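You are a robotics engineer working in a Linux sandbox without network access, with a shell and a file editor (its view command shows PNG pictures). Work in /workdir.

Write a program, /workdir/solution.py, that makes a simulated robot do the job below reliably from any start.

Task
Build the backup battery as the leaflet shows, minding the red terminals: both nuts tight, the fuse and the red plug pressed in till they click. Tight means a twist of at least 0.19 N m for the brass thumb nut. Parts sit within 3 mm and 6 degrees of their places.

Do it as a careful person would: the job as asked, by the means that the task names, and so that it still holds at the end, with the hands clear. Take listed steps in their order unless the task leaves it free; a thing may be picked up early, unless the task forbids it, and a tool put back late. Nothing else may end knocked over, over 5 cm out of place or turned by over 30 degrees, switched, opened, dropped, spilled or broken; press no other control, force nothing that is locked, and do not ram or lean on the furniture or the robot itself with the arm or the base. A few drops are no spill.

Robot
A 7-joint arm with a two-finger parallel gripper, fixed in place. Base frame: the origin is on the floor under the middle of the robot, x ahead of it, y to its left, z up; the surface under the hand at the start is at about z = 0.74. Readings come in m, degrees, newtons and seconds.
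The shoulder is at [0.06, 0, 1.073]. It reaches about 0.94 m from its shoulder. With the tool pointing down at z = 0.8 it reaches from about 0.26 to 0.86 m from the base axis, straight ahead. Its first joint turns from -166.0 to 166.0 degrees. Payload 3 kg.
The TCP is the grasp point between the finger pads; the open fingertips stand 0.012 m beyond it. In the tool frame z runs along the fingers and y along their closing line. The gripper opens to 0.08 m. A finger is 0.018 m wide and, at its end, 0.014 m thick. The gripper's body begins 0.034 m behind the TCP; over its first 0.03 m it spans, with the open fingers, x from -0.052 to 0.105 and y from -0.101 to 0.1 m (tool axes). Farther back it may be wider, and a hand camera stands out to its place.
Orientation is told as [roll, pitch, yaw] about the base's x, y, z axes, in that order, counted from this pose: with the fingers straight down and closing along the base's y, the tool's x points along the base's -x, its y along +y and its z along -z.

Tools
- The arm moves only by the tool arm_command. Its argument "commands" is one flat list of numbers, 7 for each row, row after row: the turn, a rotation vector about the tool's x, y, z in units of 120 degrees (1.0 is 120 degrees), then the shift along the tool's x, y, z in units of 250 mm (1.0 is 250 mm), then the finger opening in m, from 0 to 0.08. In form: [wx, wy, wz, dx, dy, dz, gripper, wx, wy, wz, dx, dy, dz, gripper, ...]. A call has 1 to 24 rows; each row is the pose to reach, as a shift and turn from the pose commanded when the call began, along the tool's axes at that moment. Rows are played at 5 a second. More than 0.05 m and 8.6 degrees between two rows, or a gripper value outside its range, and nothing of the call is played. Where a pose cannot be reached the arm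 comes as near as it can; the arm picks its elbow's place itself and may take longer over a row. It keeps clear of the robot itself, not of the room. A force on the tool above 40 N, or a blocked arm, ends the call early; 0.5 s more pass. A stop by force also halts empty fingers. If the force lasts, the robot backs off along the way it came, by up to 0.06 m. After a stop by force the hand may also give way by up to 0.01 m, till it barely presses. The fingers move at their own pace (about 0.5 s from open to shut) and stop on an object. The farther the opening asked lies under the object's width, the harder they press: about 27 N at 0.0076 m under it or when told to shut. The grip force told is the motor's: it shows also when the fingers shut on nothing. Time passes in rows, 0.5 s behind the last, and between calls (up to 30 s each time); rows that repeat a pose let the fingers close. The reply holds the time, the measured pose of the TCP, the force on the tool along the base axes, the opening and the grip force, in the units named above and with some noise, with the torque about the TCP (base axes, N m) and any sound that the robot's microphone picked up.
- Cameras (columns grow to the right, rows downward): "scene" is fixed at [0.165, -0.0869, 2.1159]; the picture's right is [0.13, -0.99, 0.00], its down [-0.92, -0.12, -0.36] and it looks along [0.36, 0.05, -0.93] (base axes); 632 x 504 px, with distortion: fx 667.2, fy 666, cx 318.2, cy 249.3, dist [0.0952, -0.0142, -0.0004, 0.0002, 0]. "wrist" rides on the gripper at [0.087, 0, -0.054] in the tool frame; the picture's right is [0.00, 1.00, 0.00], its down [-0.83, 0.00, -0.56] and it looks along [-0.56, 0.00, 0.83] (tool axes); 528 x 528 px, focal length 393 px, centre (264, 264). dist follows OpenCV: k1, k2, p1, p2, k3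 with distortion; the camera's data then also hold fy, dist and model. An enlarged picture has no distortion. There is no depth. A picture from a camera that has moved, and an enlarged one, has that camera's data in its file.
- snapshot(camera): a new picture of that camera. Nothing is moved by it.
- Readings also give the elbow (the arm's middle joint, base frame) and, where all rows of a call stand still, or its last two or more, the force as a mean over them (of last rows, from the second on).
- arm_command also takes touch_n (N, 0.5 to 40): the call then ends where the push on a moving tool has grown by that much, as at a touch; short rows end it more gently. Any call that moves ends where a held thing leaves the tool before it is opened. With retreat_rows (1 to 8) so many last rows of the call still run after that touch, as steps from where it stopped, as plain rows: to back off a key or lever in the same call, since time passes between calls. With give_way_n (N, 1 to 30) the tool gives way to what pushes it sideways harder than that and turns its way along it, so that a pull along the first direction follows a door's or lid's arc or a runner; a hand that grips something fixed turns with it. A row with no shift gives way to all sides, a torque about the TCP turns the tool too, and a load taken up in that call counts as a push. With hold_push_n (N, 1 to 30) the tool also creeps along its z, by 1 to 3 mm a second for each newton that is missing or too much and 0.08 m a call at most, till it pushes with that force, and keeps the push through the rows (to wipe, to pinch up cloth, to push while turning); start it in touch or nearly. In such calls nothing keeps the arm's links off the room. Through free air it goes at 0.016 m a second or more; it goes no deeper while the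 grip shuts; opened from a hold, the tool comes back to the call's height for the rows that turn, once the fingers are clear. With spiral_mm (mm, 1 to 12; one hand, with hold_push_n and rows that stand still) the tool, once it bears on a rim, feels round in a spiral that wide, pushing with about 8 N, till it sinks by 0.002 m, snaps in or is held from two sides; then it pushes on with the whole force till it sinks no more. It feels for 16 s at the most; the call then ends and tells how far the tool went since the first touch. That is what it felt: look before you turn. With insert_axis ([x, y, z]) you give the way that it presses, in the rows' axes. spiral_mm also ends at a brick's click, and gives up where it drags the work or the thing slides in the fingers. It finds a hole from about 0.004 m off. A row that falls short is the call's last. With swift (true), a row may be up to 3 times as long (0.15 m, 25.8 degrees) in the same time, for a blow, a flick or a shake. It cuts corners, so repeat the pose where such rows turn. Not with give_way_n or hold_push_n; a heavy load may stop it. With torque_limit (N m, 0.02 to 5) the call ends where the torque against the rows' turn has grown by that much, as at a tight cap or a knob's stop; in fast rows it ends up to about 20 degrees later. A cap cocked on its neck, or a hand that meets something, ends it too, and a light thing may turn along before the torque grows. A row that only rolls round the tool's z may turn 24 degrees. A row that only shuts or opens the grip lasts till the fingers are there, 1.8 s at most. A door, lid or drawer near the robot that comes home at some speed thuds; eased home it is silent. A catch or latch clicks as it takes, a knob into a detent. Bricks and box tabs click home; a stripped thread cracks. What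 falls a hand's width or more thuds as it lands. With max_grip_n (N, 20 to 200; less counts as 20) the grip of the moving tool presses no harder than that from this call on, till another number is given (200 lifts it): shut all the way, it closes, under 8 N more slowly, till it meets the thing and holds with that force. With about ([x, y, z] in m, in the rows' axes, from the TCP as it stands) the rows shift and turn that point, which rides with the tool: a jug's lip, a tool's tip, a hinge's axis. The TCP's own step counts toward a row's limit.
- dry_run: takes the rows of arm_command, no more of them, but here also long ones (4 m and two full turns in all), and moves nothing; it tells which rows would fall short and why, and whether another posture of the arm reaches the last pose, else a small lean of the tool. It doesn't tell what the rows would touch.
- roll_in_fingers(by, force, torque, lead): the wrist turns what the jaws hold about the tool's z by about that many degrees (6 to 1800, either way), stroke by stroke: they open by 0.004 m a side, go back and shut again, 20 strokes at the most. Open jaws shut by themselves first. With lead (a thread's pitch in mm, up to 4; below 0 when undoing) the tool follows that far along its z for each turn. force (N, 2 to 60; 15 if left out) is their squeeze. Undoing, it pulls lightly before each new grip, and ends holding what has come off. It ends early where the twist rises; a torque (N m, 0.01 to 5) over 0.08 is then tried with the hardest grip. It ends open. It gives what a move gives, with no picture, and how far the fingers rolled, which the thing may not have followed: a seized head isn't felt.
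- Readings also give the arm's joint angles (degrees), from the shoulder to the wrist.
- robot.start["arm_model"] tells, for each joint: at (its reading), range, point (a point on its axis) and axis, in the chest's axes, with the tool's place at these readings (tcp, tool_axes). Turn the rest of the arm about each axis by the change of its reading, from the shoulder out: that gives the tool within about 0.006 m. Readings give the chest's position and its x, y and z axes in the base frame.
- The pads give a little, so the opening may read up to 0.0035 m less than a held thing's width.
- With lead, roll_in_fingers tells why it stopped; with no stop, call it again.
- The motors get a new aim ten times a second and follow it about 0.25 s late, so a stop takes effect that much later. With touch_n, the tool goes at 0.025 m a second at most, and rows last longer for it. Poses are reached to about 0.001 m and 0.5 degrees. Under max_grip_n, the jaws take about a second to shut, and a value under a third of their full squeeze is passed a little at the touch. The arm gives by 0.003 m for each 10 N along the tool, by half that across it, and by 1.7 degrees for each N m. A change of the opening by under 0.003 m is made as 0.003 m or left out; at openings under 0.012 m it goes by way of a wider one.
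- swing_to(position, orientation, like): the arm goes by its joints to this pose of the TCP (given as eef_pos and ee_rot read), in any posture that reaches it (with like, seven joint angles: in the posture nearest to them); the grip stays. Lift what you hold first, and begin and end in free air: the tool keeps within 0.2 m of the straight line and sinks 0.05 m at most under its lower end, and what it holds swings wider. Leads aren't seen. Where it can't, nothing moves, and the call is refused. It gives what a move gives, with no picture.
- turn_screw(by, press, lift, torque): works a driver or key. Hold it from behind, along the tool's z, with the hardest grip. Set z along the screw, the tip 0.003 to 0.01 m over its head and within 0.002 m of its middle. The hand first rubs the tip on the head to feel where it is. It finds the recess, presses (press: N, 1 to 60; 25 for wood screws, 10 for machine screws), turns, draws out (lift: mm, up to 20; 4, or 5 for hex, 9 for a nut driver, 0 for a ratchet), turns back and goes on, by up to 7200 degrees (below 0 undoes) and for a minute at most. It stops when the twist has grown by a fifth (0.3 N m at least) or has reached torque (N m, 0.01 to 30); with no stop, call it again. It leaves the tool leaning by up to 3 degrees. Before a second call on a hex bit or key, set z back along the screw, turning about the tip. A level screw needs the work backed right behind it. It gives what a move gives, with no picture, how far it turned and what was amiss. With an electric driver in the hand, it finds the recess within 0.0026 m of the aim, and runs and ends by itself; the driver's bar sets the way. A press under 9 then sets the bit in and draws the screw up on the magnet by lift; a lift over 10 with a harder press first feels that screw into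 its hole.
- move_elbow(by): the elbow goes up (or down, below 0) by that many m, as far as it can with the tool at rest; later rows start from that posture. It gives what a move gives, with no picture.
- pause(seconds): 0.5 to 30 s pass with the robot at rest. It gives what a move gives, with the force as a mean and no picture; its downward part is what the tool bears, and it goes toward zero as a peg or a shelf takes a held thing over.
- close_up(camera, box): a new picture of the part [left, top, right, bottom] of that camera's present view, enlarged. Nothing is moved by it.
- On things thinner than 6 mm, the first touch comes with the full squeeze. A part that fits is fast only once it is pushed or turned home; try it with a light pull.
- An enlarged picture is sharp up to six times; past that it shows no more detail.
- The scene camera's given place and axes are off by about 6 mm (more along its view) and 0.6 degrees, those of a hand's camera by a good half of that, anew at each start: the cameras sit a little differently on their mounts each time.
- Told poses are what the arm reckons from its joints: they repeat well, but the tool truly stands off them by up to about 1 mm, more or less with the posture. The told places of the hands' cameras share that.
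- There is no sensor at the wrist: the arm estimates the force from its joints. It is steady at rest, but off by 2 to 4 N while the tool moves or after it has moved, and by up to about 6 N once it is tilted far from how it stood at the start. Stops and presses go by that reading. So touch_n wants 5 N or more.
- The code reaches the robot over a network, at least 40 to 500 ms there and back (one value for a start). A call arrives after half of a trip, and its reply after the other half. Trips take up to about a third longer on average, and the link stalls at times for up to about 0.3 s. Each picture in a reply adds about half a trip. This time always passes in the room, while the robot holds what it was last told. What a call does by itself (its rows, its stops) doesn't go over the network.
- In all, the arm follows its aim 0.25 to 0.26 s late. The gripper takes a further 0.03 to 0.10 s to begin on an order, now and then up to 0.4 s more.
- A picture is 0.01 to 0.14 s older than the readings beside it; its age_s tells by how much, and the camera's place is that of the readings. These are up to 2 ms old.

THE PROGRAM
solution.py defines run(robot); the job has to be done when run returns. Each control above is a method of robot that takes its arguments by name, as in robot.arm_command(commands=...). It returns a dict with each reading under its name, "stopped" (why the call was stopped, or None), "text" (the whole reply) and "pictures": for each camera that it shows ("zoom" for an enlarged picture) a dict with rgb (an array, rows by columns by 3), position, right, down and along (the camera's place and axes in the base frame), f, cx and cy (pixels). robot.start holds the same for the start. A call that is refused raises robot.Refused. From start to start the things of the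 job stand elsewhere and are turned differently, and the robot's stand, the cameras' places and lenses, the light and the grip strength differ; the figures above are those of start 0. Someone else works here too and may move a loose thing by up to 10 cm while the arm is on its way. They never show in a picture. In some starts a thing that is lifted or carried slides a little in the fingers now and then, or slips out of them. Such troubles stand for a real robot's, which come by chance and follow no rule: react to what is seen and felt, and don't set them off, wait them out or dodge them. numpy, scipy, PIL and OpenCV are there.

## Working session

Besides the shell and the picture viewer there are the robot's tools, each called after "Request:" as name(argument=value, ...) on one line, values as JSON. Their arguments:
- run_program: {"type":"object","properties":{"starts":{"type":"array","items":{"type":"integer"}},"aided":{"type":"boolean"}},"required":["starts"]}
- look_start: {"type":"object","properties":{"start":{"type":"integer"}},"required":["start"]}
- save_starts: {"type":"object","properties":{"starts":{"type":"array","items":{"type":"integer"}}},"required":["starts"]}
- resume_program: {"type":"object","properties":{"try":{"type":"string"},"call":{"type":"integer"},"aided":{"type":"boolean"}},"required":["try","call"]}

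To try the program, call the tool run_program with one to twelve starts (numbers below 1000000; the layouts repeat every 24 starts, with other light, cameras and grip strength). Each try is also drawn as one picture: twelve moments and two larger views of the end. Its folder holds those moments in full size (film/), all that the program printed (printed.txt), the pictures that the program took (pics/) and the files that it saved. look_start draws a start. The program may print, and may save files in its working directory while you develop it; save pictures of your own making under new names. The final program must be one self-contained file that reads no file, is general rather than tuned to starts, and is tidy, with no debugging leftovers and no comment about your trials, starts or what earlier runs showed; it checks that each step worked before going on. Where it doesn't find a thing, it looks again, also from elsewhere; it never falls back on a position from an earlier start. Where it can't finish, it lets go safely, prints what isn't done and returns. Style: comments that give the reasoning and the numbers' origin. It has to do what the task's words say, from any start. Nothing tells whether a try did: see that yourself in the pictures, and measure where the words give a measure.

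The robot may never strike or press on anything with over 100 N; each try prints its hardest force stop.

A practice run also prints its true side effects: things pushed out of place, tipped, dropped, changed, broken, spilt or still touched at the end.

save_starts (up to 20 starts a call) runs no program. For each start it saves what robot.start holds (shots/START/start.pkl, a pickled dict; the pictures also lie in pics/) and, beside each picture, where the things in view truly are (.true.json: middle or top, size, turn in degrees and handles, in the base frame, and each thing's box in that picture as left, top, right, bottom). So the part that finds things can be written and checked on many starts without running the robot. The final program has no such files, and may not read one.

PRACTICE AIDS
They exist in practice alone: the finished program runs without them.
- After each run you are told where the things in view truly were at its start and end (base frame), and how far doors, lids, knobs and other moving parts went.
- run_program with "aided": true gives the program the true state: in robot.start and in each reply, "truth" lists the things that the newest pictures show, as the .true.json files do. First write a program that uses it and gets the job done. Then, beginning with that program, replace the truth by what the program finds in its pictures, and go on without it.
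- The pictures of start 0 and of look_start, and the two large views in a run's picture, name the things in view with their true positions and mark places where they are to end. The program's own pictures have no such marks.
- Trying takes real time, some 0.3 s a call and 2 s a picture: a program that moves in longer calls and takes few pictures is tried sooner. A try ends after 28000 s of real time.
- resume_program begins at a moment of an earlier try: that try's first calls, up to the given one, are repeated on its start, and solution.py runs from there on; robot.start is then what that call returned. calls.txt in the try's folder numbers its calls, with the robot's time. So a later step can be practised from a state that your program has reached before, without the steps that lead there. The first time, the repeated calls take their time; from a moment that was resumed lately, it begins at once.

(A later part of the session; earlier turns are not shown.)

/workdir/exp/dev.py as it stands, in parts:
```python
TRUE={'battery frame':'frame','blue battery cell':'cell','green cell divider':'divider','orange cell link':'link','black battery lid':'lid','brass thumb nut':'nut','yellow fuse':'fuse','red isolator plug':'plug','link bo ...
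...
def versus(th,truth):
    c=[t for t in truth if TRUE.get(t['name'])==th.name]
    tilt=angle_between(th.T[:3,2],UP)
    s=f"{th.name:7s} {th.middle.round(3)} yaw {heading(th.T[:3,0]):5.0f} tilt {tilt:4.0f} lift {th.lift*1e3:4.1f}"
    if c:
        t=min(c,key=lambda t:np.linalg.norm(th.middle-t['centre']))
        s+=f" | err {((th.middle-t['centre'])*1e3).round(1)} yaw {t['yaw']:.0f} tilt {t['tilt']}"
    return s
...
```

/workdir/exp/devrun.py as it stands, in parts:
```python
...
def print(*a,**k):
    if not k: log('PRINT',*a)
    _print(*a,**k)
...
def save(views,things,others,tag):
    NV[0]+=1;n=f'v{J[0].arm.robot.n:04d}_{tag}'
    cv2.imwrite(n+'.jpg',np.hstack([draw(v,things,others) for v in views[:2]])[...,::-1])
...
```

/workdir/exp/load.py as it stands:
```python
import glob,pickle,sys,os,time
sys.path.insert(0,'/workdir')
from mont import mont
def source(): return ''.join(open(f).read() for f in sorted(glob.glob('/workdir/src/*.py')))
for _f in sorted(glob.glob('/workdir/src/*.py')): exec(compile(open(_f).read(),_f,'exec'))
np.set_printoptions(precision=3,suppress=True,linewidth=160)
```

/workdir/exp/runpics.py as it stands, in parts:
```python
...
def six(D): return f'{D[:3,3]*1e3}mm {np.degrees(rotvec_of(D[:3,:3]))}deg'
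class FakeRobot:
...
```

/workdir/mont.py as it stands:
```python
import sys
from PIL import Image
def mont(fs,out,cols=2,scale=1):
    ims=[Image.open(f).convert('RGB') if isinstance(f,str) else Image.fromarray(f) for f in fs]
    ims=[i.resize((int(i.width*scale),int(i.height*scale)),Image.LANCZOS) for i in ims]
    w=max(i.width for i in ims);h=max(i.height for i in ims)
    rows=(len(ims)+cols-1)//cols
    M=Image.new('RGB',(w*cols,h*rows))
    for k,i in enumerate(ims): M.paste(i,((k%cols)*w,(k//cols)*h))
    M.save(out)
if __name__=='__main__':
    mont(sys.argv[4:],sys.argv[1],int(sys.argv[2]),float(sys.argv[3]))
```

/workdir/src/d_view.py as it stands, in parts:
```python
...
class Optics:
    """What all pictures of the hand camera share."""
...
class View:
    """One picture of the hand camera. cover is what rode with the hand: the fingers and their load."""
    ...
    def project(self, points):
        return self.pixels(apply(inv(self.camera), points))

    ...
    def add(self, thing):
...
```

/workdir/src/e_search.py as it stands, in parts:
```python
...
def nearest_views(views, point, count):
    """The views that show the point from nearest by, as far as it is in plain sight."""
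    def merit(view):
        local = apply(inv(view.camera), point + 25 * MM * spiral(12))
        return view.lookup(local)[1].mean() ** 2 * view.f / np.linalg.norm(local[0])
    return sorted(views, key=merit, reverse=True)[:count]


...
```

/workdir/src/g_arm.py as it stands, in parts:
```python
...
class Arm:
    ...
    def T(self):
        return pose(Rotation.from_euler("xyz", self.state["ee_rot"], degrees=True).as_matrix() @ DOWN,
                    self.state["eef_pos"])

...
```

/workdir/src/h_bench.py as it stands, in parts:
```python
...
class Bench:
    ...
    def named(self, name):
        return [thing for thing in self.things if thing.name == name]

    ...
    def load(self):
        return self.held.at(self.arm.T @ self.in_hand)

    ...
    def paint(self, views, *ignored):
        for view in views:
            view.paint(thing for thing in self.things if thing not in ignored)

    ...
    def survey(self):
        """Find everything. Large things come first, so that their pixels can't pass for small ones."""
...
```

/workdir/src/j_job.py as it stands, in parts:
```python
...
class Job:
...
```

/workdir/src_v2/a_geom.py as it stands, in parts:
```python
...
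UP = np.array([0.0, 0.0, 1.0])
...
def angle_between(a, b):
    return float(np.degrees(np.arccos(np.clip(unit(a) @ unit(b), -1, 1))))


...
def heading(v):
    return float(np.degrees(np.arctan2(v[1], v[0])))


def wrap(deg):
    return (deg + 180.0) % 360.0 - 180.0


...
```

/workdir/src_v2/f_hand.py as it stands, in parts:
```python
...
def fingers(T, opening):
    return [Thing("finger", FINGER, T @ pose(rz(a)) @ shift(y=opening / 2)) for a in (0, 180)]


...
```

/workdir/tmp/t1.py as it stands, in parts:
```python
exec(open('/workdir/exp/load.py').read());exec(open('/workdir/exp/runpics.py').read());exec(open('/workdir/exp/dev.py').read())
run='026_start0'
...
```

Request:
run_program(starts=[25,26,27,28,29,30,31,32,33,34,35], aided=true)

```text
start 25: the program ran to its end; ended at 65 s after 45 calls; force stops 0; side effects: none; picture: runs/027_start25/film.png
truly, at the start (base frame, m): battery frame middle [0.543, 0.305, 0.821], turned 49.0 degrees; blue battery cell middle [0.392, 0.396, 0.79], turned 62.0 degrees; blue battery cell middle [0.572, 0.547, 0.79], turned -58.0 degrees; blue battery cell middle [0.719, 0.402, 0.79], turned -12.0 degrees; blue battery cell middle [0.551, 0.68, 0.79], turned 51.0 degrees; green cell divider middle [0.701, 0.562, 0.796], turned -93.0 degrees; orange cell link middle [0.585, -0.095, 0.753], turned 99.0 degrees; green cell divider middle [0.699, 0.519, 0.796], turned -93.0 degrees; orange cell link middle [0.603, 0.133, 0.767], turned 87.0 degrees; green cell divider middle [0.697, 0.482, 0.796], turned -93.0 degrees; orange cell link middle [0.792, 0.124, 0.753], turned -2.0 degrees; black battery lid middle [0.701, 0.212, 0.777], turned -91.0 degrees; brass thumb nut middle [0.785, 0.228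, 0.748], turned 16.0 degrees; brass thumb nut middle [0.604, -0.072, 0.748], turned 120.0 degrees; yellow fuse middle [0.695, -0.109, 0.744], turned 157.0 degrees; red isolator plug middle [0.845, 0.106, 0.749], turned -178.0 degrees
truly, at the end (base frame, m): battery frame middle [0.543, 0.305, 0.821], turned 49.0 degrees; blue battery cell middle [0.392, 0.396, 0.79], turned 62.0 degrees; blue battery cell middle [0.719, 0.402, 0.79], turned -12.0 degrees; orange cell link middle [0.585, -0.095, 0.753], turned 99.0 degrees; orange cell link middle [0.603, 0.133, 0.767], turned 87.0 degrees; orange cell link middle [0.792, 0.124, 0.753], turned -2.0 degrees; black battery lid middle [0.701, 0.212, 0.777], turned -91.0 degrees; brass thumb nut middle [0.785, 0.228, 0.748], turned 16.0 degrees; brass thumb nut middle [0.604, -0.072, 0.748], turned 120.0 degrees; yellow fuse middle [0.695, -0.109, 0.744], turned 157.0 degrees; red isolator plug middle [0.845, 0.106, 0.749], turned -178.0 degrees; link board middle [0.569, 0.137, 0.747], turned -93.0 degrees; backup battery leaflet middle [0.922, 0.536, 0.873], turned -70.0 degrees; lid rest middle [0.715, 0.073, 0.756], turned -90.0 degrees; fuse block middle [0.615, 0.03, 0.748], turned -90.0 degrees

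start 26: the program ran to its end; ended at 69 s after 45 calls; force stops 0; side effects: none; picture: runs/027_start26/film.png
truly, at the start (base frame, m): battery frame middle [0.645, -0.022, 0.821], turned -77.0 degrees; blue battery cell middle [0.42, 0.315, 0.79], turned 7.0 degrees; blue battery cell middle [0.571, 0.252, 0.79], turned 2.0 degrees; blue battery cell middle [0.76, 0.183, 0.79], turned -144.0 degrees; blue battery cell middle [0.758, 0.028, 0.79], turned -159.0 degrees; green cell divider middle [0.641, 0.229, 0.796], turned -80.0 degrees; orange cell link middle [0.512, 0.078, 0.753], turned -39.0 degrees; green cell divider middle [0.648, 0.187, 0.796], turned -80.0 degrees; orange cell link middle [0.438, -0.056, 0.753], turned -98.0 degrees; green cell divider middle [0.655, 0.15, 0.796], turned -80.0 degrees; orange cell link middle [0.458, -0.374, 0.753], turned -161.0 degrees; black battery lid middle [0.799, -0.205, 0.764], turned -96.0 degrees; brass thumb nut middle [0.473, -0.283, 0.748], turned -80.0 degrees; brass thumb nut middle [0.526, -0.024, 0.748], turned -142.0 degrees; yellow fuse middle [0.496, -0.414, 0.744], turned 173.0 degrees; red isolator plug middle [0.614, -0.425, 0.749], turned 93.0 degrees
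truly, at the end (base frame, m): battery frame middle [0.645, -0.022, 0.821], turned -77.0 degrees; blue battery cell middle [0.42, 0.315, 0.79], turned 7.0 degrees; blue battery cell middle [0.571, 0.252, 0.79], turned 2.0 degrees; blue battery cell middle [0.76, 0.183, 0.79], turned -144.0 degrees; blue battery cell middle [0.758, 0.028, 0.79], turned -159.0 degrees; green cell divider middle [0.641, 0.229, 0.796], turned -80.0 degrees; orange cell link middle [0.512, 0.078, 0.753], turned -39.0 degrees; green cell divider middle [0.648, 0.187, 0.796], turned -80.0 degrees; orange cell link middle [0.438, -0.056, 0.753], turned -98.0 degrees; green cell divider middle [0.655, 0.15, 0.796], turned -80.0 degrees; orange cell link middle [0.458, -0.374, 0.753], turned -161.0 degrees; black battery lid middle [0.799, -0.205, 0.764], turned -96.0 degrees; brass thumb nut middle [0.526, -0.024, 0.748], turned -142.0 degrees; yellow fuse middle [0.496, -0.414, 0.744], turned 173.0 degrees; red isolator plug middle [0.614, -0.425, 0.749], turned 93.0 degrees; link board middle [0.58, -0.21, 0.747], turned -90.0 degrees

start 27: the program ran to its end; ended at 60 s after 45 calls; force stops 0; side effects: none; picture: runs/027_start27/film.png
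truly, at the start (base frame, m): battery frame middle [0.548, 0.4, 0.821], turned -40.0 degrees; blue battery cell middle [0.689, 0.493, 0.79], turned -111.0 degrees; blue battery cell middle [0.266, 0.459, 0.79], turned 124.0 degrees; blue battery cell middle [0.409, 0.352, 0.79], turned 14.0 degrees; blue battery cell middle [0.359, 0.431, 0.79], turned 44.0 degrees; green cell divider middle [0.381, 0.598, 0.796], turned -40.0 degrees; orange cell link middle [0.485, 0.321, 0.753], turned 22.0 degrees; green cell divider middle [0.414, 0.571, 0.796], turned -40.0 degrees; orange cell link middle [0.614, 0.564, 0.753], turned -25.0 degrees; green cell divider middle [0.443, 0.547, 0.796], turned -40.0 degrees; orange cell link middle [0.513, 0.176, 0.753], turned 110.0 degrees; black battery lid middle [0.807, 0.28, 0.78], turned 125.0 degrees; brass thumb nut middle [0.703, 0.131, 0.748], turned 165.0 degrees; brass thumb nut middle [0.736, 0.543, 0.748], turned 146.0 degrees; yellow fuse middle [0.632, 0.448, 0.744], turned 63.0 degrees; red isolator plug middle [0.441, 0.181, 0.749], turned 129.0 degrees
truly, at the end (base frame, m): battery frame middle [0.548, 0.4, 0.821], turned -40.0 degrees; blue battery cell middle [0.689, 0.493, 0.79], turned -111.0 degrees; blue battery cell middle [0.266, 0.459, 0.79], turned 124.0 degrees; blue battery cell middle [0.409, 0.352, 0.79], turned 14.0 degrees; blue battery cell middle [0.359, 0.431, 0.79], turned 44.0 degrees; green cell divider middle [0.381, 0.598, 0.796], turned -40.0 degrees; orange cell link middle [0.485, 0.321, 0.753], turned 22.0 degrees; green cell divider middle [0.414, 0.571, 0.796], turned -40.0 degrees; orange cell link middle [0.614, 0.564, 0.753], turned -25.0 degrees; green cell divider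 middle [0.443, 0.547, 0.796], turned -40.0 degrees; orange cell link middle [0.513, 0.176, 0.753], turned 110.0 degrees; black battery lid middle [0.807, 0.28, 0.78], turned 125.0 degrees; brass thumb nut middle [0.703, 0.131, 0.748], turned 165.0 degrees; brass thumb nut middle [0.736, 0.543, 0.748], turned 146.0 degrees; yellow fuse middle [0.632, 0.448, 0.744], turned 63.0 degrees; red isolator plug middle [0.441, 0.181, 0.749], turned 129.0 degrees

start 28: the program ran to its end; ended at 69 s after 45 calls; force stops 0; side effects: none; picture: runs/027_start28/film.png
truly, at the start (base frame, m): battery frame middle [0.498, 0.542, 0.821], turned -44.0 degrees; blue battery cell middle [0.356, 0.394, 0.79], turned -126.0 degrees; blue battery cell middle [0.153, 0.753, 0.79], turned 150.0 degrees; blue battery cell middle [0.222, 0.571, 0.79], turned 114.0 degrees; blue battery cell middle [0.316, 0.534, 0.79], turned 93.0 degrees; green cell divider middle [0.354, 0.756, 0.796], turned -30.0 degrees; orange cell link middle [0.517, 0.322, 0.753], turned 94.0 degrees; green cell divider middle [0.391, 0.735, 0.796], turned -30.0 degrees; orange cell link middle [0.795, 0.299, 0.753], turned 120.0 degrees; green cell divider middle [0.423, 0.717, 0.796], turned -30.0 degrees; orange cell link middle [0.705, 0.316, 0.769], turned -34.0 degrees; black battery lid middle [0.562, 0.64, 0.764], turned -61.0 degrees; brass thumb nut middle [0.672, 0.521, 0.748], turned 108.0 degrees; brass thumb nut middle [0.595, 0.237, 0.748], turned -84.0 degrees; yellow fuse middle [0.811, 0.222, 0.744], turned 16.0 degrees; red isolator plug middle [0.376, 0.464, 0.749], turned -83.0 degrees
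truly, at the end (base frame, m): battery frame middle [0.498, 0.542, 0.821], turned -44.0 degrees; blue battery cell middle [0.356, 0.394, 0.79], turned -126.0 degrees; blue battery cell middle [0.153, 0.753, 0.79], turned 150.0 degrees; blue battery cell middle [0.222, 0.571, 0.79], turned 114.0 degrees; blue battery cell middle [0.316, 0.534, 0.79], turned 93.0 degrees; green cell divider middle [0.354, 0.756, 0.796], turned -30.0 degrees; orange cell link middle [0.517, 0.322, 0.753], turned 94.0 degrees; green cell divider middle [0.391, 0.735, 0.796], turned -30.0 degrees; orange cell link middle [0.795, 0.299, 0.753], turned 120.0 degrees; green cell divider middle [0.423, 0.717, 0.796], turned -30.0 degrees; orange cell link middle [0.705, 0.316, 0.769], turned -34.0 degrees; black battery lid middle [0.562, 0.64, 0.764], turned -61.0 degrees; brass thumb nut middle [0.672, 0.521, 0.748], turned 108.0 degrees; brass thumb nut middle [0.595, 0.237, 0.748], turned -84.0 degrees; yellow fuse middle [0.811, 0.222, 0.744], turned 16.0 degrees; red isolator plug middle [0.376, 0.464, 0.749], turned -83.0 degrees

start 29: the program ran to its end; ended at 56 s after 45 calls; force stops 0; side effects: none; picture: runs/027_start29/film.png
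truly, at the start (base frame, m): battery frame middle [0.475, 0.504, 0.821], turned -43.0 degrees; blue battery cell middle [0.247, 0.384, 0.79], turned 19.0 degrees; blue battery cell middle [0.389, 0.734, 0.79], turned 46.0 degrees; blue battery cell middle [0.398, 0.421, 0.79], turned 133.0 degrees; blue battery cell middle [0.159, 0.586, 0.79], turned 86.0 degrees; green cell divider middle [0.232, 0.643, 0.796], turned -17.0 degrees; orange cell link middle [0.26, 0.482, 0.753], turned 87.0 degrees; green cell divider middle [0.272, 0.63, 0.796], turned -17.0 degrees; orange cell link middle [0.565, 0.155, 0.753], turned -180.0 degrees; green cell divider middle [0.308, 0.619, 0.796], turned -17.0 degrees; orange cell link middle [0.711, 0.204, 0.753], turned -55.0 degrees; black battery lid middle [0.569, 0.625, 0.764], turned 126.0 degrees; brass thumb nut middle [0.364, 0.353, 0.748], turned 139.0 degrees; brass thumb nut middle [0.655, 0.124, 0.748], turned -122.0 degrees; yellow fuse middle [0.519, 0.234, 0.744], turned -110.0 degrees; red isolator plug middle [0.426, 0.352, 0.749], turned -121.0 degrees
truly, at the end (base frame, m): battery frame middle [0.475, 0.504, 0.821], turned -43.0 degrees; blue battery cell middle [0.247, 0.384, 0.79], turned 19.0 degrees; blue battery cell middle [0.389, 0.734, 0.79], turned 46.0 degrees; blue battery cell middle [0.398, 0.421, 0.79], turned 133.0 degrees; blue battery cell middle [0.159, 0.586, 0.79], turned 86.0 degrees; green cell divider middle [0.232, 0.643, 0.796], turned -17.0 degrees; orange cell link middle [0.26, 0.482, 0.753], turned 87.0 degrees; green cell divider middle [0.272, 0.63, 0.796], turned -17.0 degrees; orange cell link middle [0.565, 0.155, 0.753], turned -180.0 degrees; green cell divider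 middle [0.308, 0.619, 0.796], turned -17.0 degrees; black battery lid middle [0.569, 0.625, 0.764], turned 126.0 degrees; brass thumb nut middle [0.364, 0.353, 0.748], turned 139.0 degrees; yellow fuse middle [0.519, 0.234, 0.744], turned -110.0 degrees; red isolator plug middle [0.426, 0.352, 0.749], turned -121.0 degrees; link board middle [0.559, 0.332, 0.747], turned -45.0 degrees; lid rest middle [0.7, 0.382, 0.756], turned -45.0 degrees

start 30: the program ran to its end; ended at 62 s after 45 calls; force stops 0; side effects: none; picture: runs/027_start30/film.png
truly, at the start (base frame, m): battery frame middle [0.42, 0.361, 0.821], turned 52.0 degrees; blue battery cell middle [0.274, 0.432, 0.79], turned 101.0 degrees; blue battery cell middle [0.242, 0.75, 0.79], turned -9.0 degrees; blue battery cell middle [0.264, 0.572, 0.79], turned 127.0 degrees; blue battery cell middle [0.19, 0.471, 0.79], turned -90.0 degrees; green cell divider middle [0.325, 0.689, 0.796], turned -49.0 degrees; orange cell link middle [0.466, 0.603, 0.753], turned -70.0 degrees; green cell divider middle [0.353, 0.656, 0.796], turned -49.0 degrees; orange cell link middle [0.585, 0.537, 0.753], turned 108.0 degrees; green cell divider middle [0.377, 0.628, 0.796], turned -49.0 degrees; orange cell link middle [0.573, 0.398, 0.758], turned -8.0 degrees; black battery lid middle [0.784, 0.402, 0.764], turned -45.0 degrees; brass thumb nut middle [0.398, 0.52, 0.748], turned 175.0 degrees; brass thumb nut middle [0.639, 0.124, 0.748], turned -1.0 degrees; yellow fuse middle [0.655, 0.587, 0.744], turned -121.0 degrees; red isolator plug middle [0.544, 0.574, 0.749], turned -76.0 degrees
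truly, at the end (base frame, m): battery frame middle [0.42, 0.361, 0.821], turned 52.0 degrees; blue battery cell middle [0.274, 0.432, 0.79], turned 101.0 degrees; blue battery cell middle [0.242, 0.75, 0.79], turned -9.0 degrees; blue battery cell middle [0.264, 0.572, 0.79], turned 127.0 degrees; blue battery cell middle [0.19, 0.471, 0.79], turned -90.0 degrees; green cell divider middle [0.325, 0.689, 0.796], turned -49.0 degrees; green cell divider middle [0.353, 0.656, 0.796], turned -49.0 degrees; green cell divider middle [0.377, 0.628, 0.796], turned -49.0 degrees; black battery lid middle [0.784, 0.402, 0.764], turned -45.0 degrees; brass thumb nut middle [0.398, 0.52, 0.748], turned 175.0 degrees; brass thumb nut middle [0.639, 0.124, 0.748], turned -1.0 degrees; yellow fuse middle [0.655, 0.587, 0.744], turned -121.0 degrees; link board middle [0.559, 0.332, 0.747], turned -45.0 degrees; fuse block middle [0.661, 0.279, 0.748], turned -45.0 degrees; lid rest middle [0.696, 0.378, 0.756], turned -43.0 degrees; divider rack middle [0.352, 0.657, 0.755], turned -49.0 degrees

start 31: the program ran to its end; ended at 61 s after 45 calls; force stops 0; side effects: none; picture: runs/027_start31/film.png
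truly, at the start (base frame, m): battery frame middle [0.633, -0.004, 0.821], turned -93.0 degrees; blue battery cell middle [0.744, 0.072, 0.79], turned 30.0 degrees; blue battery cell middle [0.446, 0.01, 0.79], turned -155.0 degrees; blue battery cell middle [0.476, 0.112, 0.79], turned -93.0 degrees; green cell divider middle [0.716, 0.28, 0.796], turned -104.0 degrees; orange cell link middle [0.567, -0.337, 0.753], turned -54.0 degrees; green cell divider middle [0.706, 0.239, 0.796], turned -104.0 degrees; orange cell link middle [0.505, 0.048, 0.753], turned 56.0 degrees; green cell divider middle [0.697, 0.202, 0.796], turned -104.0 degrees; orange cell link middle [0.522, -0.212, 0.75], turned -52.0 degrees; black battery lid middle [0.801, -0.255, 0.768], turned -175.0 degrees; brass thumb nut middle [0.431, -0.161, 0.748], turned -38.0 degrees; brass thumb nut middle [0.516, -0.007, 0.748], turned -89.0 degrees; yellow fuse middle [0.722, -0.094, 0.744], turned -107.0 degrees; red isolator plug middle [0.493, -0.078, 0.749], turned -65.0 degrees; link board middle [0.535, -0.167, 0.747], turned -83.0 degrees
truly, at the end (base frame, m): battery frame middle [0.633, -0.004, 0.821], turned -93.0 degrees; blue battery cell middle [0.744, 0.072, 0.79], turned 30.0 degrees; blue battery cell middle [0.446, 0.01, 0.79], turned -155.0 degrees; blue battery cell middle [0.476, 0.112, 0.79], turned -93.0 degrees; blue battery cell middle [0.605, 0.324, 0.79], turned 54.0 degrees; green cell divider middle [0.716, 0.28, 0.796], turned -104.0 degrees; orange cell link middle [0.567, -0.337, 0.753], turned -54.0 degrees; green cell divider middle [0.706, 0.239, 0.796], turned -104.0 degrees; orange cell link middle [0.505, 0.048, 0.753], turned 56.0 degrees; green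 cell divider middle [0.697, 0.202, 0.796], turned -104.0 degrees; orange cell link middle [0.522, -0.212, 0.75], turned -52.0 degrees; black battery lid middle [0.801, -0.255, 0.768], turned -175.0 degrees; brass thumb nut middle [0.431, -0.161, 0.748], turned -38.0 degrees; brass thumb nut middle [0.516, -0.007, 0.748], turned -89.0 degrees; yellow fuse middle [0.722, -0.094, 0.744], turned -107.0 degrees; red isolator plug middle [0.493, -0.078, 0.749], turned -65.0 degrees

start 32: the program ran to its end; ended at 60 s after 45 calls; force stops 0; side effects: none; picture: runs/027_start32/film.png
truly, at the start (base frame, m): battery frame middle [0.532, 0.563, 0.821], turned 38.0 degrees; blue battery cell middle [0.548, 0.368, 0.79], turned 125.0 degrees; blue battery cell middle [0.187, 0.59, 0.79], turned 57.0 degrees; blue battery cell middle [0.454, 0.315, 0.79], turned 144.0 degrees; blue battery cell middle [0.267, 0.575, 0.79], turned 143.0 degrees; green cell divider middle [0.353, 0.671, 0.796], turned -74.0 degrees; orange cell link middle [0.523, 0.267, 0.757], turned -56.0 degrees; green cell divider middle [0.365, 0.63, 0.796], turned -74.0 degrees; orange cell link middle [0.661, 0.527, 0.753], turned 71.0 degrees; green cell divider middle [0.375, 0.594, 0.796], turned -74.0 degrees; orange cell link middle [0.661, 0.128, 0.753], turned 135.0 degrees; black battery lid middle [0.822, 0.371, 0.769], turned -157.0 degrees; brass thumb nut middle [0.635, 0.475, 0.748], turned 104.0 degrees; brass thumb nut middle [0.877, 0.26, 0.748], turned -134.0 degrees; yellow fuse middle [0.427, 0.434, 0.744], turned 144.0 degrees; red isolator plug middle [0.616, 0.407, 0.749], turned -164.0 degrees
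truly, at the end (base frame, m): battery frame middle [0.532, 0.563, 0.821], turned 38.0 degrees; blue battery cell middle [0.548, 0.368, 0.79], turned 125.0 degrees; blue battery cell middle [0.187, 0.59, 0.79], turned 57.0 degrees; blue battery cell middle [0.454, 0.315, 0.79], turned 144.0 degrees; blue battery cell middle [0.267, 0.575, 0.79], turned 143.0 degrees; orange cell link middle [0.523, 0.267, 0.757], turned -56.0 degrees; orange cell link middle [0.661, 0.527, 0.753], turned 71.0 degrees; orange cell link middle [0.661, 0.128, 0.753], turned 135.0 degrees; black battery lid middle [0.822, 0.371, 0.769], turned -157.0 degrees; brass thumb nut middle [0.635, 0.475, 0.748], turned 104.0 degrees; brass thumb nut middle [0.877, 0.26, 0.748], turned -134.0 degrees; yellow fuse middle [0.427, 0.434, 0.744], turned 144.0 degrees; red isolator plug middle [0.616, 0.407, 0.749], turned -164.0 degrees; backup battery leaflet middle [0.594, 0.881, 0.873], turned -38.0 degrees; link board middle [0.586, 0.285, 0.747], turned -32.0 degrees

start 33: the program ran to its end; ended at 63 s after 45 calls; force stops 0; side effects: none; picture: runs/027_start33/film.png
truly, at the start (base frame, m): battery frame middle [0.477, 0.271, 0.821], turned 13.0 degrees; blue battery cell middle [0.5, 0.566, 0.79], turned -177.0 degrees; blue battery cell middle [0.763, 0.395, 0.79], turned 138.0 degrees; blue battery cell middle [0.759, 0.263, 0.79], turned 9.0 degrees; blue battery cell middle [0.451, 0.462, 0.79], turned 47.0 degrees; green cell divider middle [0.652, 0.588, 0.796], turned -76.0 degrees; orange cell link middle [0.629, 0.228, 0.753], turned 27.0 degrees; green cell divider middle [0.662, 0.547, 0.796], turned -76.0 degrees; orange cell link middle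 [0.5, -0.014, 0.753], turned -70.0 degrees; green cell divider middle [0.672, 0.511, 0.796], turned -76.0 degrees; orange cell link middle [0.68, 0.332, 0.753], turned 150.0 degrees; black battery lid middle [0.763, 0.168, 0.779], turned 6.0 degrees; brass thumb nut middle [0.427, 0.105, 0.748], turned 82.0 degrees; brass thumb nut middle [0.69, -0.053, 0.748], turned -120.0 degrees; yellow fuse middle [0.658, 0.151, 0.744], turned -2.0 degrees; red isolator plug middle [0.822, 0.042, 0.749], turned 25.0 degrees
truly, at the end (base frame, m): battery frame middle [0.477, 0.271, 0.821], turned 13.0 degrees; blue battery cell middle [0.5, 0.566, 0.79], turned -177.0 degrees; blue battery cell middle [0.763, 0.395, 0.79], turned 138.0 degrees; blue battery cell middle [0.759, 0.263, 0.79], turned 9.0 degrees; blue battery cell middle [0.451, 0.462, 0.79], turned 47.0 degrees; green cell divider middle [0.652, 0.588, 0.796], turned -76.0 degrees; orange cell link middle [0.629, 0.228, 0.753], turned 27.0 degrees; green cell divider middle [0.662, 0.547, 0.796], turned -76.0 degrees; orange cell link middle [0.5, -0.014, 0.753], turned -70.0 degrees; green cell divider middle [0.672, 0.511, 0.796], turned -76.0 degrees; black battery lid middle [0.763, 0.168, 0.779], turned 6.0 degrees; brass thumb nut middle [0.427, 0.105, 0.748], turned 82.0 degrees; brass thumb nut middle [0.69, -0.053, 0.748], turned -120.0 degrees; yellow fuse middle [0.658, 0.151, 0.744], turned -2.0 degrees; red isolator plug middle [0.822, 0.042, 0.749], turned 25.0 degrees; link board middle [0.58, 0.14, 0.747], turned -90.0 degrees

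start 34: the program ran to its end; ended at 73 s after 45 calls; force stops 0; side effects: none; picture: runs/027_start34/film.png
truly, at the start (base frame, m): battery frame middle [0.552, 0.481, 0.821], turned -45.0 degrees; blue battery cell middle [0.517, 0.728, 0.79], turned -77.0 degrees; blue battery cell middle [0.352, 0.789, 0.79], turned 174.0 degrees; blue battery cell middle [0.44, 0.347, 0.79], turned -138.0 degrees; blue battery cell middle [0.252, 0.551, 0.79], turned 146.0 degrees; green cell divider middle [0.33, 0.659, 0.796], turned -35.0 degrees; orange cell link middle [0.448, 0.448, 0.753], turned 167.0 degrees; green cell divider middle [0.365, 0.635, 0.796], turned -35.0 degrees; orange cell link middle [0.67, 0.596, 0.753], turned 174.0 degrees; green cell divider middle [0.395, 0.613, 0.796], turned -35.0 degrees; orange cell link middle [0.672, 0.169, 0.753], turned -145.0 degrees; black battery lid middle [0.779, 0.469, 0.778], turned -69.0 degrees; brass thumb nut middle [0.812, 0.191, 0.748], turned 123.0 degrees; brass thumb nut middle [0.577, 0.247, 0.748], turned 123.0 degrees; yellow fuse middle [0.489, 0.274, 0.744], turned -5.0 degrees; red isolator plug middle [0.515, 0.349, 0.749], turned -109.0 degrees
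truly, at the end (base frame, m): battery frame middle [0.552, 0.481, 0.821], turned -45.0 degrees; blue battery cell middle [0.517, 0.728, 0.79], turned -77.0 degrees; blue battery cell middle [0.352, 0.789, 0.79], turned 174.0 degrees; blue battery cell middle [0.44, 0.347, 0.79], turned -138.0 degrees; blue battery cell middle [0.252, 0.551, 0.79], turned 146.0 degrees; green cell divider middle [0.33, 0.659, 0.796], turned -35.0 degrees; orange cell link middle [0.448, 0.448, 0.753], turned 167.0 degrees; green cell divider middle [0.365, 0.635, 0.796], turned -35.0 degrees; orange cell link middle [0.67, 0.596, 0.753], turned 174.0 degrees; green cell divider middle [0.395, 0.613, 0.796], turned -35.0 degrees; orange cell link middle [0.672, 0.169, 0.753], turned -145.0 degrees; black battery lid middle [0.779, 0.469, 0.778], turned -69.0 degrees; brass thumb nut middle [0.812, 0.191, 0.748], turned 123.0 degrees; red isolator plug middle [0.515, 0.349, 0.749], turned -109.0 degrees; link board middle [0.629, 0.332, 0.747], turned -45.0 degrees; fuse block middle [0.732, 0.279, 0.748], turned -45.0 degrees

start 35: the program ran to its end; ended at 58 s after 45 calls; force stops 0; side effects: none; picture: runs/027_start35/film.png
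truly, at the start (base frame, m): battery frame middle [0.639, 0.009, 0.821], turned -80.0 degrees; blue battery cell middle [0.448, 0.26, 0.79], turned 132.0 degrees; blue battery cell middle [0.526, 0.06, 0.79], turned -128.0 degrees; blue battery cell middle [0.547, 0.221, 0.79], turned 59.0 degrees; blue battery cell middle [0.756, 0.177, 0.79], turned 48.0 degrees; green cell divider middle [0.646, 0.265, 0.796], turned -79.0 degrees; orange cell link middle [0.45, -0.133, 0.753], turned 122.0 degrees; green cell divider middle [0.654, 0.223, 0.796], turned -79.0 degrees; orange cell link middle [0.679, -0.356, 0.753], turned 163.0 degrees; green cell divider middle [0.661, 0.186, 0.796], turned -79.0 degrees; orange cell link middle [0.524, -0.201, 0.753], turned -1.0 degrees; black battery lid middle [0.923, -0.128, 0.768], turned 61.0 degrees; brass thumb nut middle [0.522, 0.001, 0.748], turned 153.0 degrees; brass thumb nut middle [0.458, -0.208, 0.748], turned -40.0 degrees; yellow fuse middle [0.551, -0.291, 0.744], turned 21.0 degrees; red isolator plug middle [0.426, 0.017, 0.749], turned 104.0 degrees
truly, at the end (base frame, m): battery frame middle [0.639, 0.009, 0.821], turned -80.0 degrees; blue battery cell middle [0.448, 0.26, 0.79], turned 132.0 degrees; blue battery cell middle [0.526, 0.06, 0.79], turned -128.0 degrees; blue battery cell middle [0.547, 0.221, 0.79], turned 59.0 degrees; blue battery cell middle [0.756, 0.177, 0.79], turned 48.0 degrees; green cell divider middle [0.646, 0.265, 0.796], turned -79.0 degrees; orange cell link middle [0.45, -0.133, 0.753], turned 122.0 degrees; green cell divider middle [0.654, 0.223, 0.796], turned -79.0 degrees; green cell divider middle [0.661, 0.186, 0.796], turned -79.0 degrees; orange cell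 link middle [0.524, -0.201, 0.753], turned -1.0 degrees; black battery lid middle [0.923, -0.128, 0.768], turned 61.0 degrees; brass thumb nut middle [0.522, 0.001, 0.748], turned 153.0 degrees; brass thumb nut middle [0.458, -0.208, 0.748], turned -40.0 degrees; red isolator plug middle [0.426, 0.017, 0.749], turned 104.0 degrees; link board middle [0.58, -0.16, 0.747], turned -90.0 degrees; lid rest middle [0.849, -0.174, 0.756], turned -68.0 degrees
```

```bash
cd /workdir; cat > exp/replay.py <<'E'
exec(open('/workdir/exp/load.py').read());exec(open('/workdir/exp/runpics.py').read());exec(open('/workdir/exp/dev.py').read())
def replay(S):
    d=pickle.load(open(f'/workdir/tmp/sv_{S}.pkl','rb'));job=Job(FakeRobot(d['start']));b=job.bench
    rec=d['rec'];mk=lambda r:View(r['pic'],b.optics,fingers(r['T'],.08))
    b.sweep=lambda aside=0:[mk(r) for r in rec[:-5]]
    b.vantage=lambda *a,**k:None
    it=iter(rec[-5:]);b.look=lambda *a,**k:[mk(next(it))]
    b.scores={}
    old=b.seek
    def seek(th,views,rests):
        ol=b.locate;L=[]
        def loc(t,*a,**k):
            r=ol(t,*a,**k);L.append((round(r[0],2),round(r[1],2)));return r
        b.locate=loc;r=old(th,views,rests);b.locate=ol;b.scores[id(th)]=L
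        if not r: print('   not found',th.name,L)
        b.keep=getattr(b,'keep',[])+[th];return r
    b.seek=seek
    b.survey();return job,d
def report(job,d,full=False):
    b=job.bench;truth=d['truth'];TRUE['divider rack']='rack';used=set()
    for t in b.things:
        c=[(np.linalg.norm(t.middle-u['centre']),i) for i,u in enumerate(truth) if TRUE.get(u['name'])==t.name]
        if t.name=='leaflet': continue
        e,i=min(c) if c else (9,-1);used.add(i);u=truth[i]
        tilt=angle_between(t.T[:3,2],UP);dy=wrap(heading(t.T[:3,0])-u['yaw'])
        if t.name not in('frame','cell','lid'): dy=(dy+90)%180-90
        L=b.scores.get(id(t),[])
        bad=e>.004 or (abs(dy)>4 and t.name not in('nut','fuse')) or len(L)>1
        if bad or full: print('  ',versus(t,truth),L)
    for i,u in enumerate(truth):
        if i not in used and u['name'] in TRUE: print('   MISSED',u['name'],u['centre'],u['yaw'],u['tilt'])
if __name__=='__main__':
    for S in sys.argv[1:]:
        t=time.time();print('start',S);job,d=replay(S);report(job,d);print('   %.0fs'%(time.time()-t),'leaflet',len(job.bench.named('leaflet')),six(job.bench.optics.mount),flush=True)
        b=job.bench;pickle.dump(dict(start=d['start'],mount=b.optics.mount,white=b.optics.white,margin=b.margin,things=[(t.name,t.T,t.shape.size,[]) for t in b.things],built=[b.things.index(b.built[0])]),open(f'/workdir/tmp/cp_{S}.pkl','wb'))
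E
export OMP_NUM_THREADS=1 OPENBLAS_NUM_THREADS=1; (python3 exp/replay.py 25 26 27 28 29 30 > tmp/r1.txt 2>&1 &  python3 exp/replay.py 31 32 33 34 35 > tmp/r2.txt 2>&1; wait); cat tmp/r1.txt tmp/r2.txt | sed 's/np.float64//g' | cut -c1-230
```

```text
start 25
   cell    [0.572 0.547 0.791] yaw   122 tilt    0 lift  0.0 | err [-0.   0.2  0.5] yaw -58 tilt 0 [((0.57), 0.48)]
   rack    [0.699 0.52  0.755] yaw   -93 tilt    0 lift -0.0 []
   stand   [0.715 0.072 0.756] yaw   -90 tilt    0 lift -0.0 [((0.97), 0.63)]
   rail    [0.569 0.136 0.746] yaw    -3 tilt    1 lift -1.7 [((0.96), 0.75)]
   holder  [0.615 0.029 0.748] yaw   -90 tilt    0 lift -0.0 [((0.93), 0.7)]
   14s leaflet 1 [-2.515  2.27  -1.131]mm [ 0.006  0.225 -0.035]deg
start 26
   rack    [0.648 0.188 0.755] yaw   100 tilt    0 lift -0.0 []
   plug    [ 0.614 -0.426  0.747] yaw   114 tilt  108 lift -3.5 | err [ 0.4 -0.7 -2.2] yaw 93 tilt 108 [((0.86), 0.55)]
   stand   [ 0.714 -0.275  0.756] yaw   -90 tilt    0 lift -0.0 [((0.95), 0.61)]
   rail    [ 0.58  -0.21   0.747] yaw     0 tilt    0 lift -0.0 [((0.96), 0.7)]
   holder  [ 0.615 -0.32   0.748] yaw   -90 tilt    0 lift -0.0 [((0.95), 0.64)]
   15s leaflet 1 [-0.069  0.386 -8.855]mm [ 0.065 -0.219  0.169]deg
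start 27
   rack    [0.412 0.572 0.755] yaw   -40 tilt    0 lift -0.0 []
   stand   [0.771 0.312 0.756] yaw   135 tilt    0 lift -0.0 [((0.33), 0.17), ((0.95), 0.63)]
   rail    [0.629 0.262 0.747] yaw    45 tilt    0 lift -0.0 [((0.9), 0.68)]
   holder  [0.731 0.209 0.748] yaw   -45 tilt    0 lift -0.0 [((0.95), 0.72)]
   15s leaflet 1 [-0.574  5.084 -2.163]mm [-0.026 -0.131  0.068]deg
start 28
   not found lid [((0.32), 0.18)]
   stand   [0.737 0.417 0.756] yaw   -45 tilt    0 lift -0.0 [((0.96), 0.64)]
   rail    [0.574 0.381 0.747] yaw    33 tilt    0 lift -0.0 | err [ 0.7 -0.9 -0. ] yaw -57 tilt 0 [((0.94), 0.7)]
   holder  [0.686 0.305 0.748] yaw   -37 tilt    0 lift -0.0 [((0.93), 0.76)]
   MISSED black battery lid [0.562, 0.64, 0.764] -61.0 28
   14s leaflet 1 [-1.272  1.823  1.646]mm [0.238 0.25  0.114]deg
start 29
   rail    [0.558 0.333 0.747] yaw    45 tilt    0 lift -0.0 | err [-0.5  1.  -0. ] yaw -45 tilt 0 [((0.94), 0.75)]
   14s leaflet 1 [-0.008 -1.236  0.992]mm [ 0.034  0.225 -0.26 ]deg
start 30
   rack    [0.351 0.656 0.755] yaw   -49 tilt    0 lift -0.0 []
   plug    [0.544 0.574 0.747] yaw  -106 tilt  108 lift -4.5 | err [-0.3 -0.2 -2.4] yaw -76 tilt 108 [((0.9), 0.61)]
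   stand   [0.695 0.377 0.756] yaw   -43 tilt    0 lift -0.0 [((0.96), 0.66)]
   rail    [0.558 0.332 0.747] yaw  -135 tilt    0 lift -0.0 [((0.95), 0.72)]
   holder  [0.661 0.279 0.748] yaw   -45 tilt    0 lift -0.0 [((0.93), 0.73)]
   13s leaflet 1 [-1.25   1.928 -1.191]mm [ 0.146  0.124 -0.028]deg
start 31
   frame   [ 0.634 -0.004  0.822] yaw    88 tilt    0 lift -0.0 | err [ 0.8 -0.2  0.5] yaw -93 tilt 0 [((0.88), 0.4)]
   rail    [ 0.536 -0.167  0.747] yaw  -174 tilt    0 lift -0.0 | err [ 1.2  0.1 -0. ] yaw -83 tilt 0 [((0.91), 0.74)]
   14s leaflet 1 [ 1.097  0.532 -2.558]mm [-0.13  -0.238  0.529]deg
start 32
   frame   [0.531 0.563 0.822] yaw  -142 tilt    0 lift -0.0 | err [-0.6  0.3  0.5] yaw 38 tilt 0 [((0.9), 0.4)]
   rack    [0.364 0.632 0.755] yaw   -74 tilt    0 lift -0.0 []
   stand   [0.771 0.36  0.756] yaw   -65 tilt    0 lift -0.0 [((0.28), 0.13), ((0.89), 0.5)]
   rail    [0.586 0.285 0.747] yaw  -122 tilt    0 lift -0.0 [((0.93), 0.66)]
   holder  [0.696 0.244 0.748] yaw   -45 tilt    0 lift -0.0 [((0.94), 0.59)]
   14s leaflet 1 [1.028 5.192 4.138]mm [-0.18   0.078 -0.099]deg
start 33
   rail    [0.58  0.139 0.747] yaw    -0 tilt    0 lift -0.0 | err [-0.5 -0.7 -0. ] yaw -90 tilt 0 [((0.97), 0.75)]
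   nut     [ 0.69  -0.054  0.748] yaw   -88 tilt    0 lift -0.0 | err [-0.4 -1.1  0.5] yaw -120 tilt 0 [((0.49), 0.69), ((-0.18), 0.22), ((-0.99), 0.12), ((0.0), 0.0), ((-0.64), 0.11)]
   15s leaflet 1 [ 2.633  3.134 -3.692]mm [-0.095 -0.295  0.062]deg
start 34
   rack    [0.363 0.634 0.755] yaw   -35 tilt    0 lift -0.0 []
   stand   [0.781 0.387 0.756] yaw   135 tilt    0 lift -0.0 [((0.95), 0.64)]
   rail    [0.628 0.331 0.747] yaw    45 tilt    0 lift -0.0 [((0.94), 0.73)]
   holder  [0.73  0.278 0.748] yaw   -45 tilt    0 lift -0.0 [((0.94), 0.73)]
   14s leaflet 1 [ 1.097 -0.814 -0.993]mm [-0.177 -0.271  0.349]deg
start 35
   rack    [0.654 0.226 0.755] yaw   -79 tilt    0 lift -0.0 []
   stand   [ 0.849 -0.173  0.756] yaw   -68 tilt    0 lift -0.0 [((0.96), 0.62)]
   rail    [ 0.58  -0.158  0.747] yaw    -0 tilt    0 lift -0.0 [((0.91), 0.75)]
   holder  [ 0.615 -0.269  0.748] yaw   -90 tilt    0 lift -0.0 [((0.93), 0.76)]
   14s leaflet 1 [ 3.712 -0.474  5.727]mm [-0.022  0.315 -0.188]deg
```

```bash
cd /workdir; cat > tmp/t1.py <<'E'
exec(open('/workdir/exp/replay.py').read().split("if __name__")[0])
out=[]
for S,name,near in ((31,'frame',(.633,-.004,.82)),(32,'frame',(.532,.563,.82)),(25,'cell',(.572,.547,.79)),(28,'lid',(.562,.64,.764))):
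    d=pickle.load(open(f'/workdir/tmp/sv_{S}.pkl','rb'));o=Optics();o.white=np.ones(3)*200
    vs=[View(r['pic'],o,fingers(r['T'],.08)) for r in d['rec']]
    for v in vs:v.paint([])
    for v in nearest_views(vs[:10],np.array(near),3)+nearest_views(vs[10:],np.array(near),2):
        u=v.project(np.array(near));h=110 if name!='cell' else 60
        im=cv2.getRectSubPix(v.rgb,(2*h,2*h),(float(u[0]),float(u[1])));out.append(cv2.resize(im,(260,260),interpolation=cv2.INTER_CUBIC))
Image.fromarray(np.vstack([np.hstack(out[i:i+5]) for i in range(0,20,5)])).save('tmp/m.jpg',quality=90)
E
python3 tmp/t1.py
```

```text
(no output)
```

View /workdir/tmp/m.jpg

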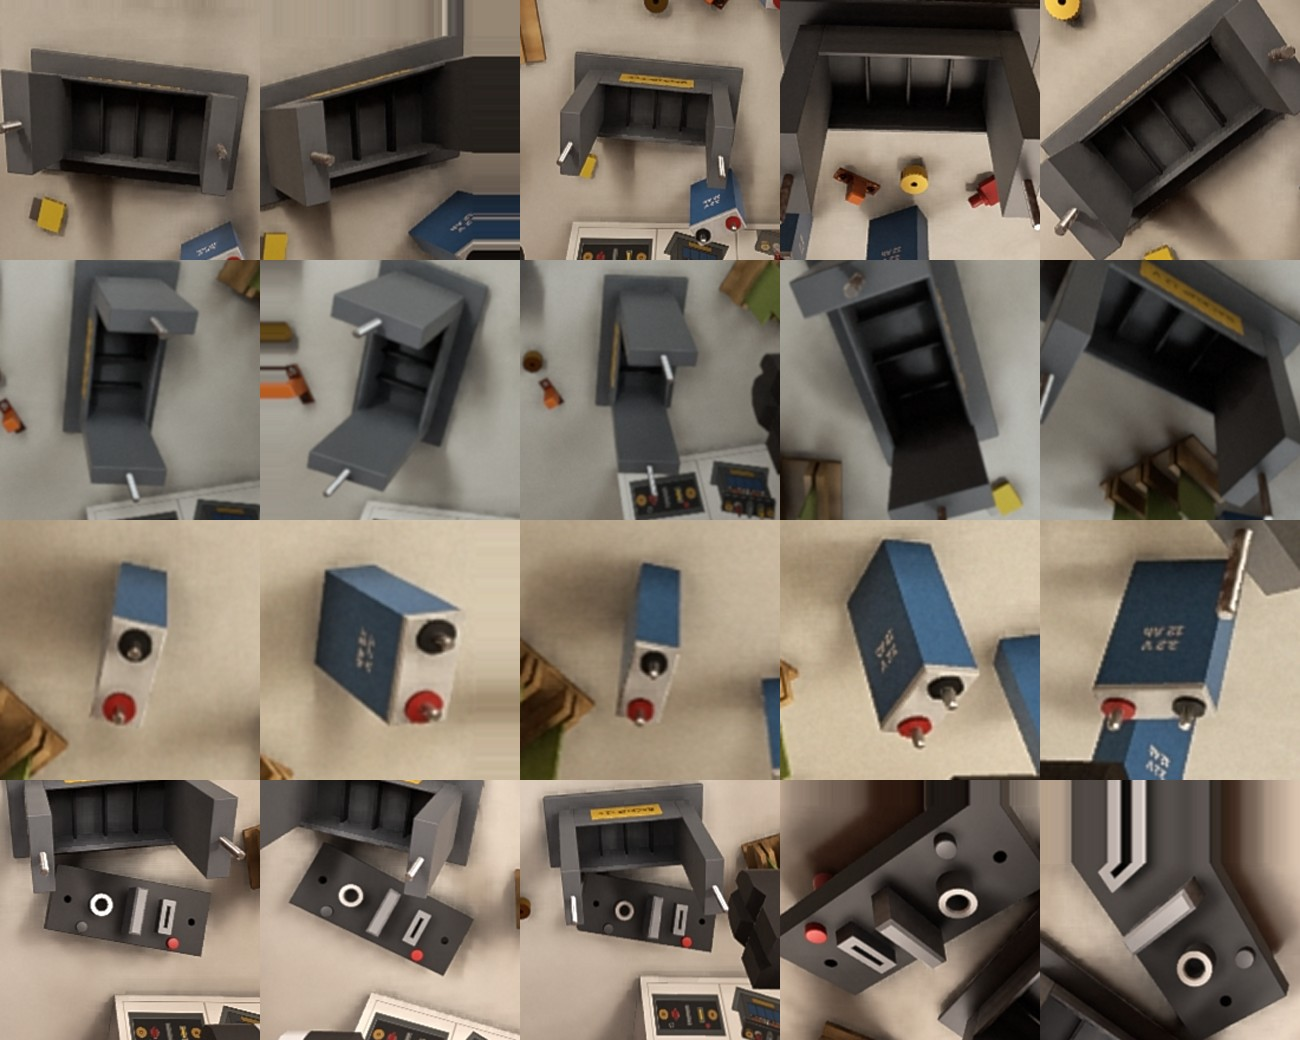

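```bash
cd /workdir; cat exp/fitcol.py; cat exp/label.py | head -40
```

```text
import pickle,numpy as np,sys
data=pickle.load(open(sys.argv[1],'rb'))
share=dict(table=.6,shadow=.12,floor=.05,wood=.06,grey=.04,black=.02,blue=.02,green=.01,white=.005,silver=.005,steel=.005,red=.004,yellow=.004,orange=.003,copper=.003,brass=.003)
lines=[]
for k in share:
    px=data[k];q=np.log(px+.05);X=np.stack([q[:,0]-q[:,1],q[:,2]-q[:,1],np.log(px.max(1)+.05)],1)
    m=np.median(X,0);C=np.cov(X.T)
    for i in range(30):
        d=((X-m)@np.linalg.inv(C)*(X-m)).sum(1);w=(3+3)/(3+d);m=w@X/w.sum();C=((X-m).T*w)@(X-m)/len(X)
    C=C*1.3+np.diag([.015,.015,.06])**2
    s=np.sqrt(np.diag(C));R=C/s/s[:,None]
    f=lambda a,n=2:'('+', '.join(f'{x:.{n}f}'.replace('-0.00','0.00') if abs(x)<.005 else f'{x:.{n}f}' for x in a)+')'
    lines.append(f'    "{k}": ({share[k]}, {f(m)}, {f(s,3)}, {f([R[0,1],R[0,2],R[1,2]])}),')
open('/workdir/src/c0_colours.py','w').write('''
# ---------------------------------------------------------------- colours
# Each surface as a heavy-tailed cloud in (log red/green, log blue/green, log brightness), with the
# table top as white. Per surface: its share of a picture, then the cloud's middle, spreads and
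# correlations, measured on pictures of the parts in light and shade.

SURFACES = {
'''+'\n'.join(lines)+'\n}\nSURFACE_NUMBER = {name: k for k, name in enumerate(SURFACES)}\n')
print('\n'.join(lines))
exec(open('/workdir/exp/fitdims.py').read())
exec(open('/workdir/src/e_parts.py').read())
build=lambda n,p:SHAPES[n]
P={n:{} for n in SHAPES}
def white_of(views):
    px=np.concatenate([v.rgb[::4,::4].reshape(-1,3) for v in views]).astype(float)
    g=px[:,1];px=px[(g>np.percentile(g,65))&(g<np.percentile(g,95))]
    return np.median(px,0)
def labels(v,objs,step=1):
    uv=np.stack(np.meshgrid(np.arange(0,528,step),np.arange(0,528,step)),-1)+.5
    rays=v.rays(uv.reshape(-1,2));D=np.full(len(rays),np.inf);L=np.full(len(rays),'',dtype='U16')
    for o in objs:
        S=SHAPES[o['name']];T=o['T'];m=apply(T,S.centre)-v.eye
        near=np.nonzero(np.linalg.norm(np.cross(rays,m),axis=1)<S.radius)[0]
        for ch in np.array_split(near,len(near)//8000+1):
            if not len(ch): continue
            d,s,f=S.cast(apply(inv(T),v.eye),rays[ch]@T[:3,:3]);b=d<D[ch]
            D[ch[b]]=d[b];L[ch[b]]=S.colours[s[b]]
    return L.reshape(uv.shape[:2]),uv
def quality(name,T,views,sp=1):
    w=[];
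    for v in views:
        ol=Outline(SHAPES[name],T,v,.003)
        if len(ol.uv): w.append(ol.match(np.zeros(len(ol.uv)),sp*MM)[1])
    return np.concatenate(w).mean() if w else 0
```

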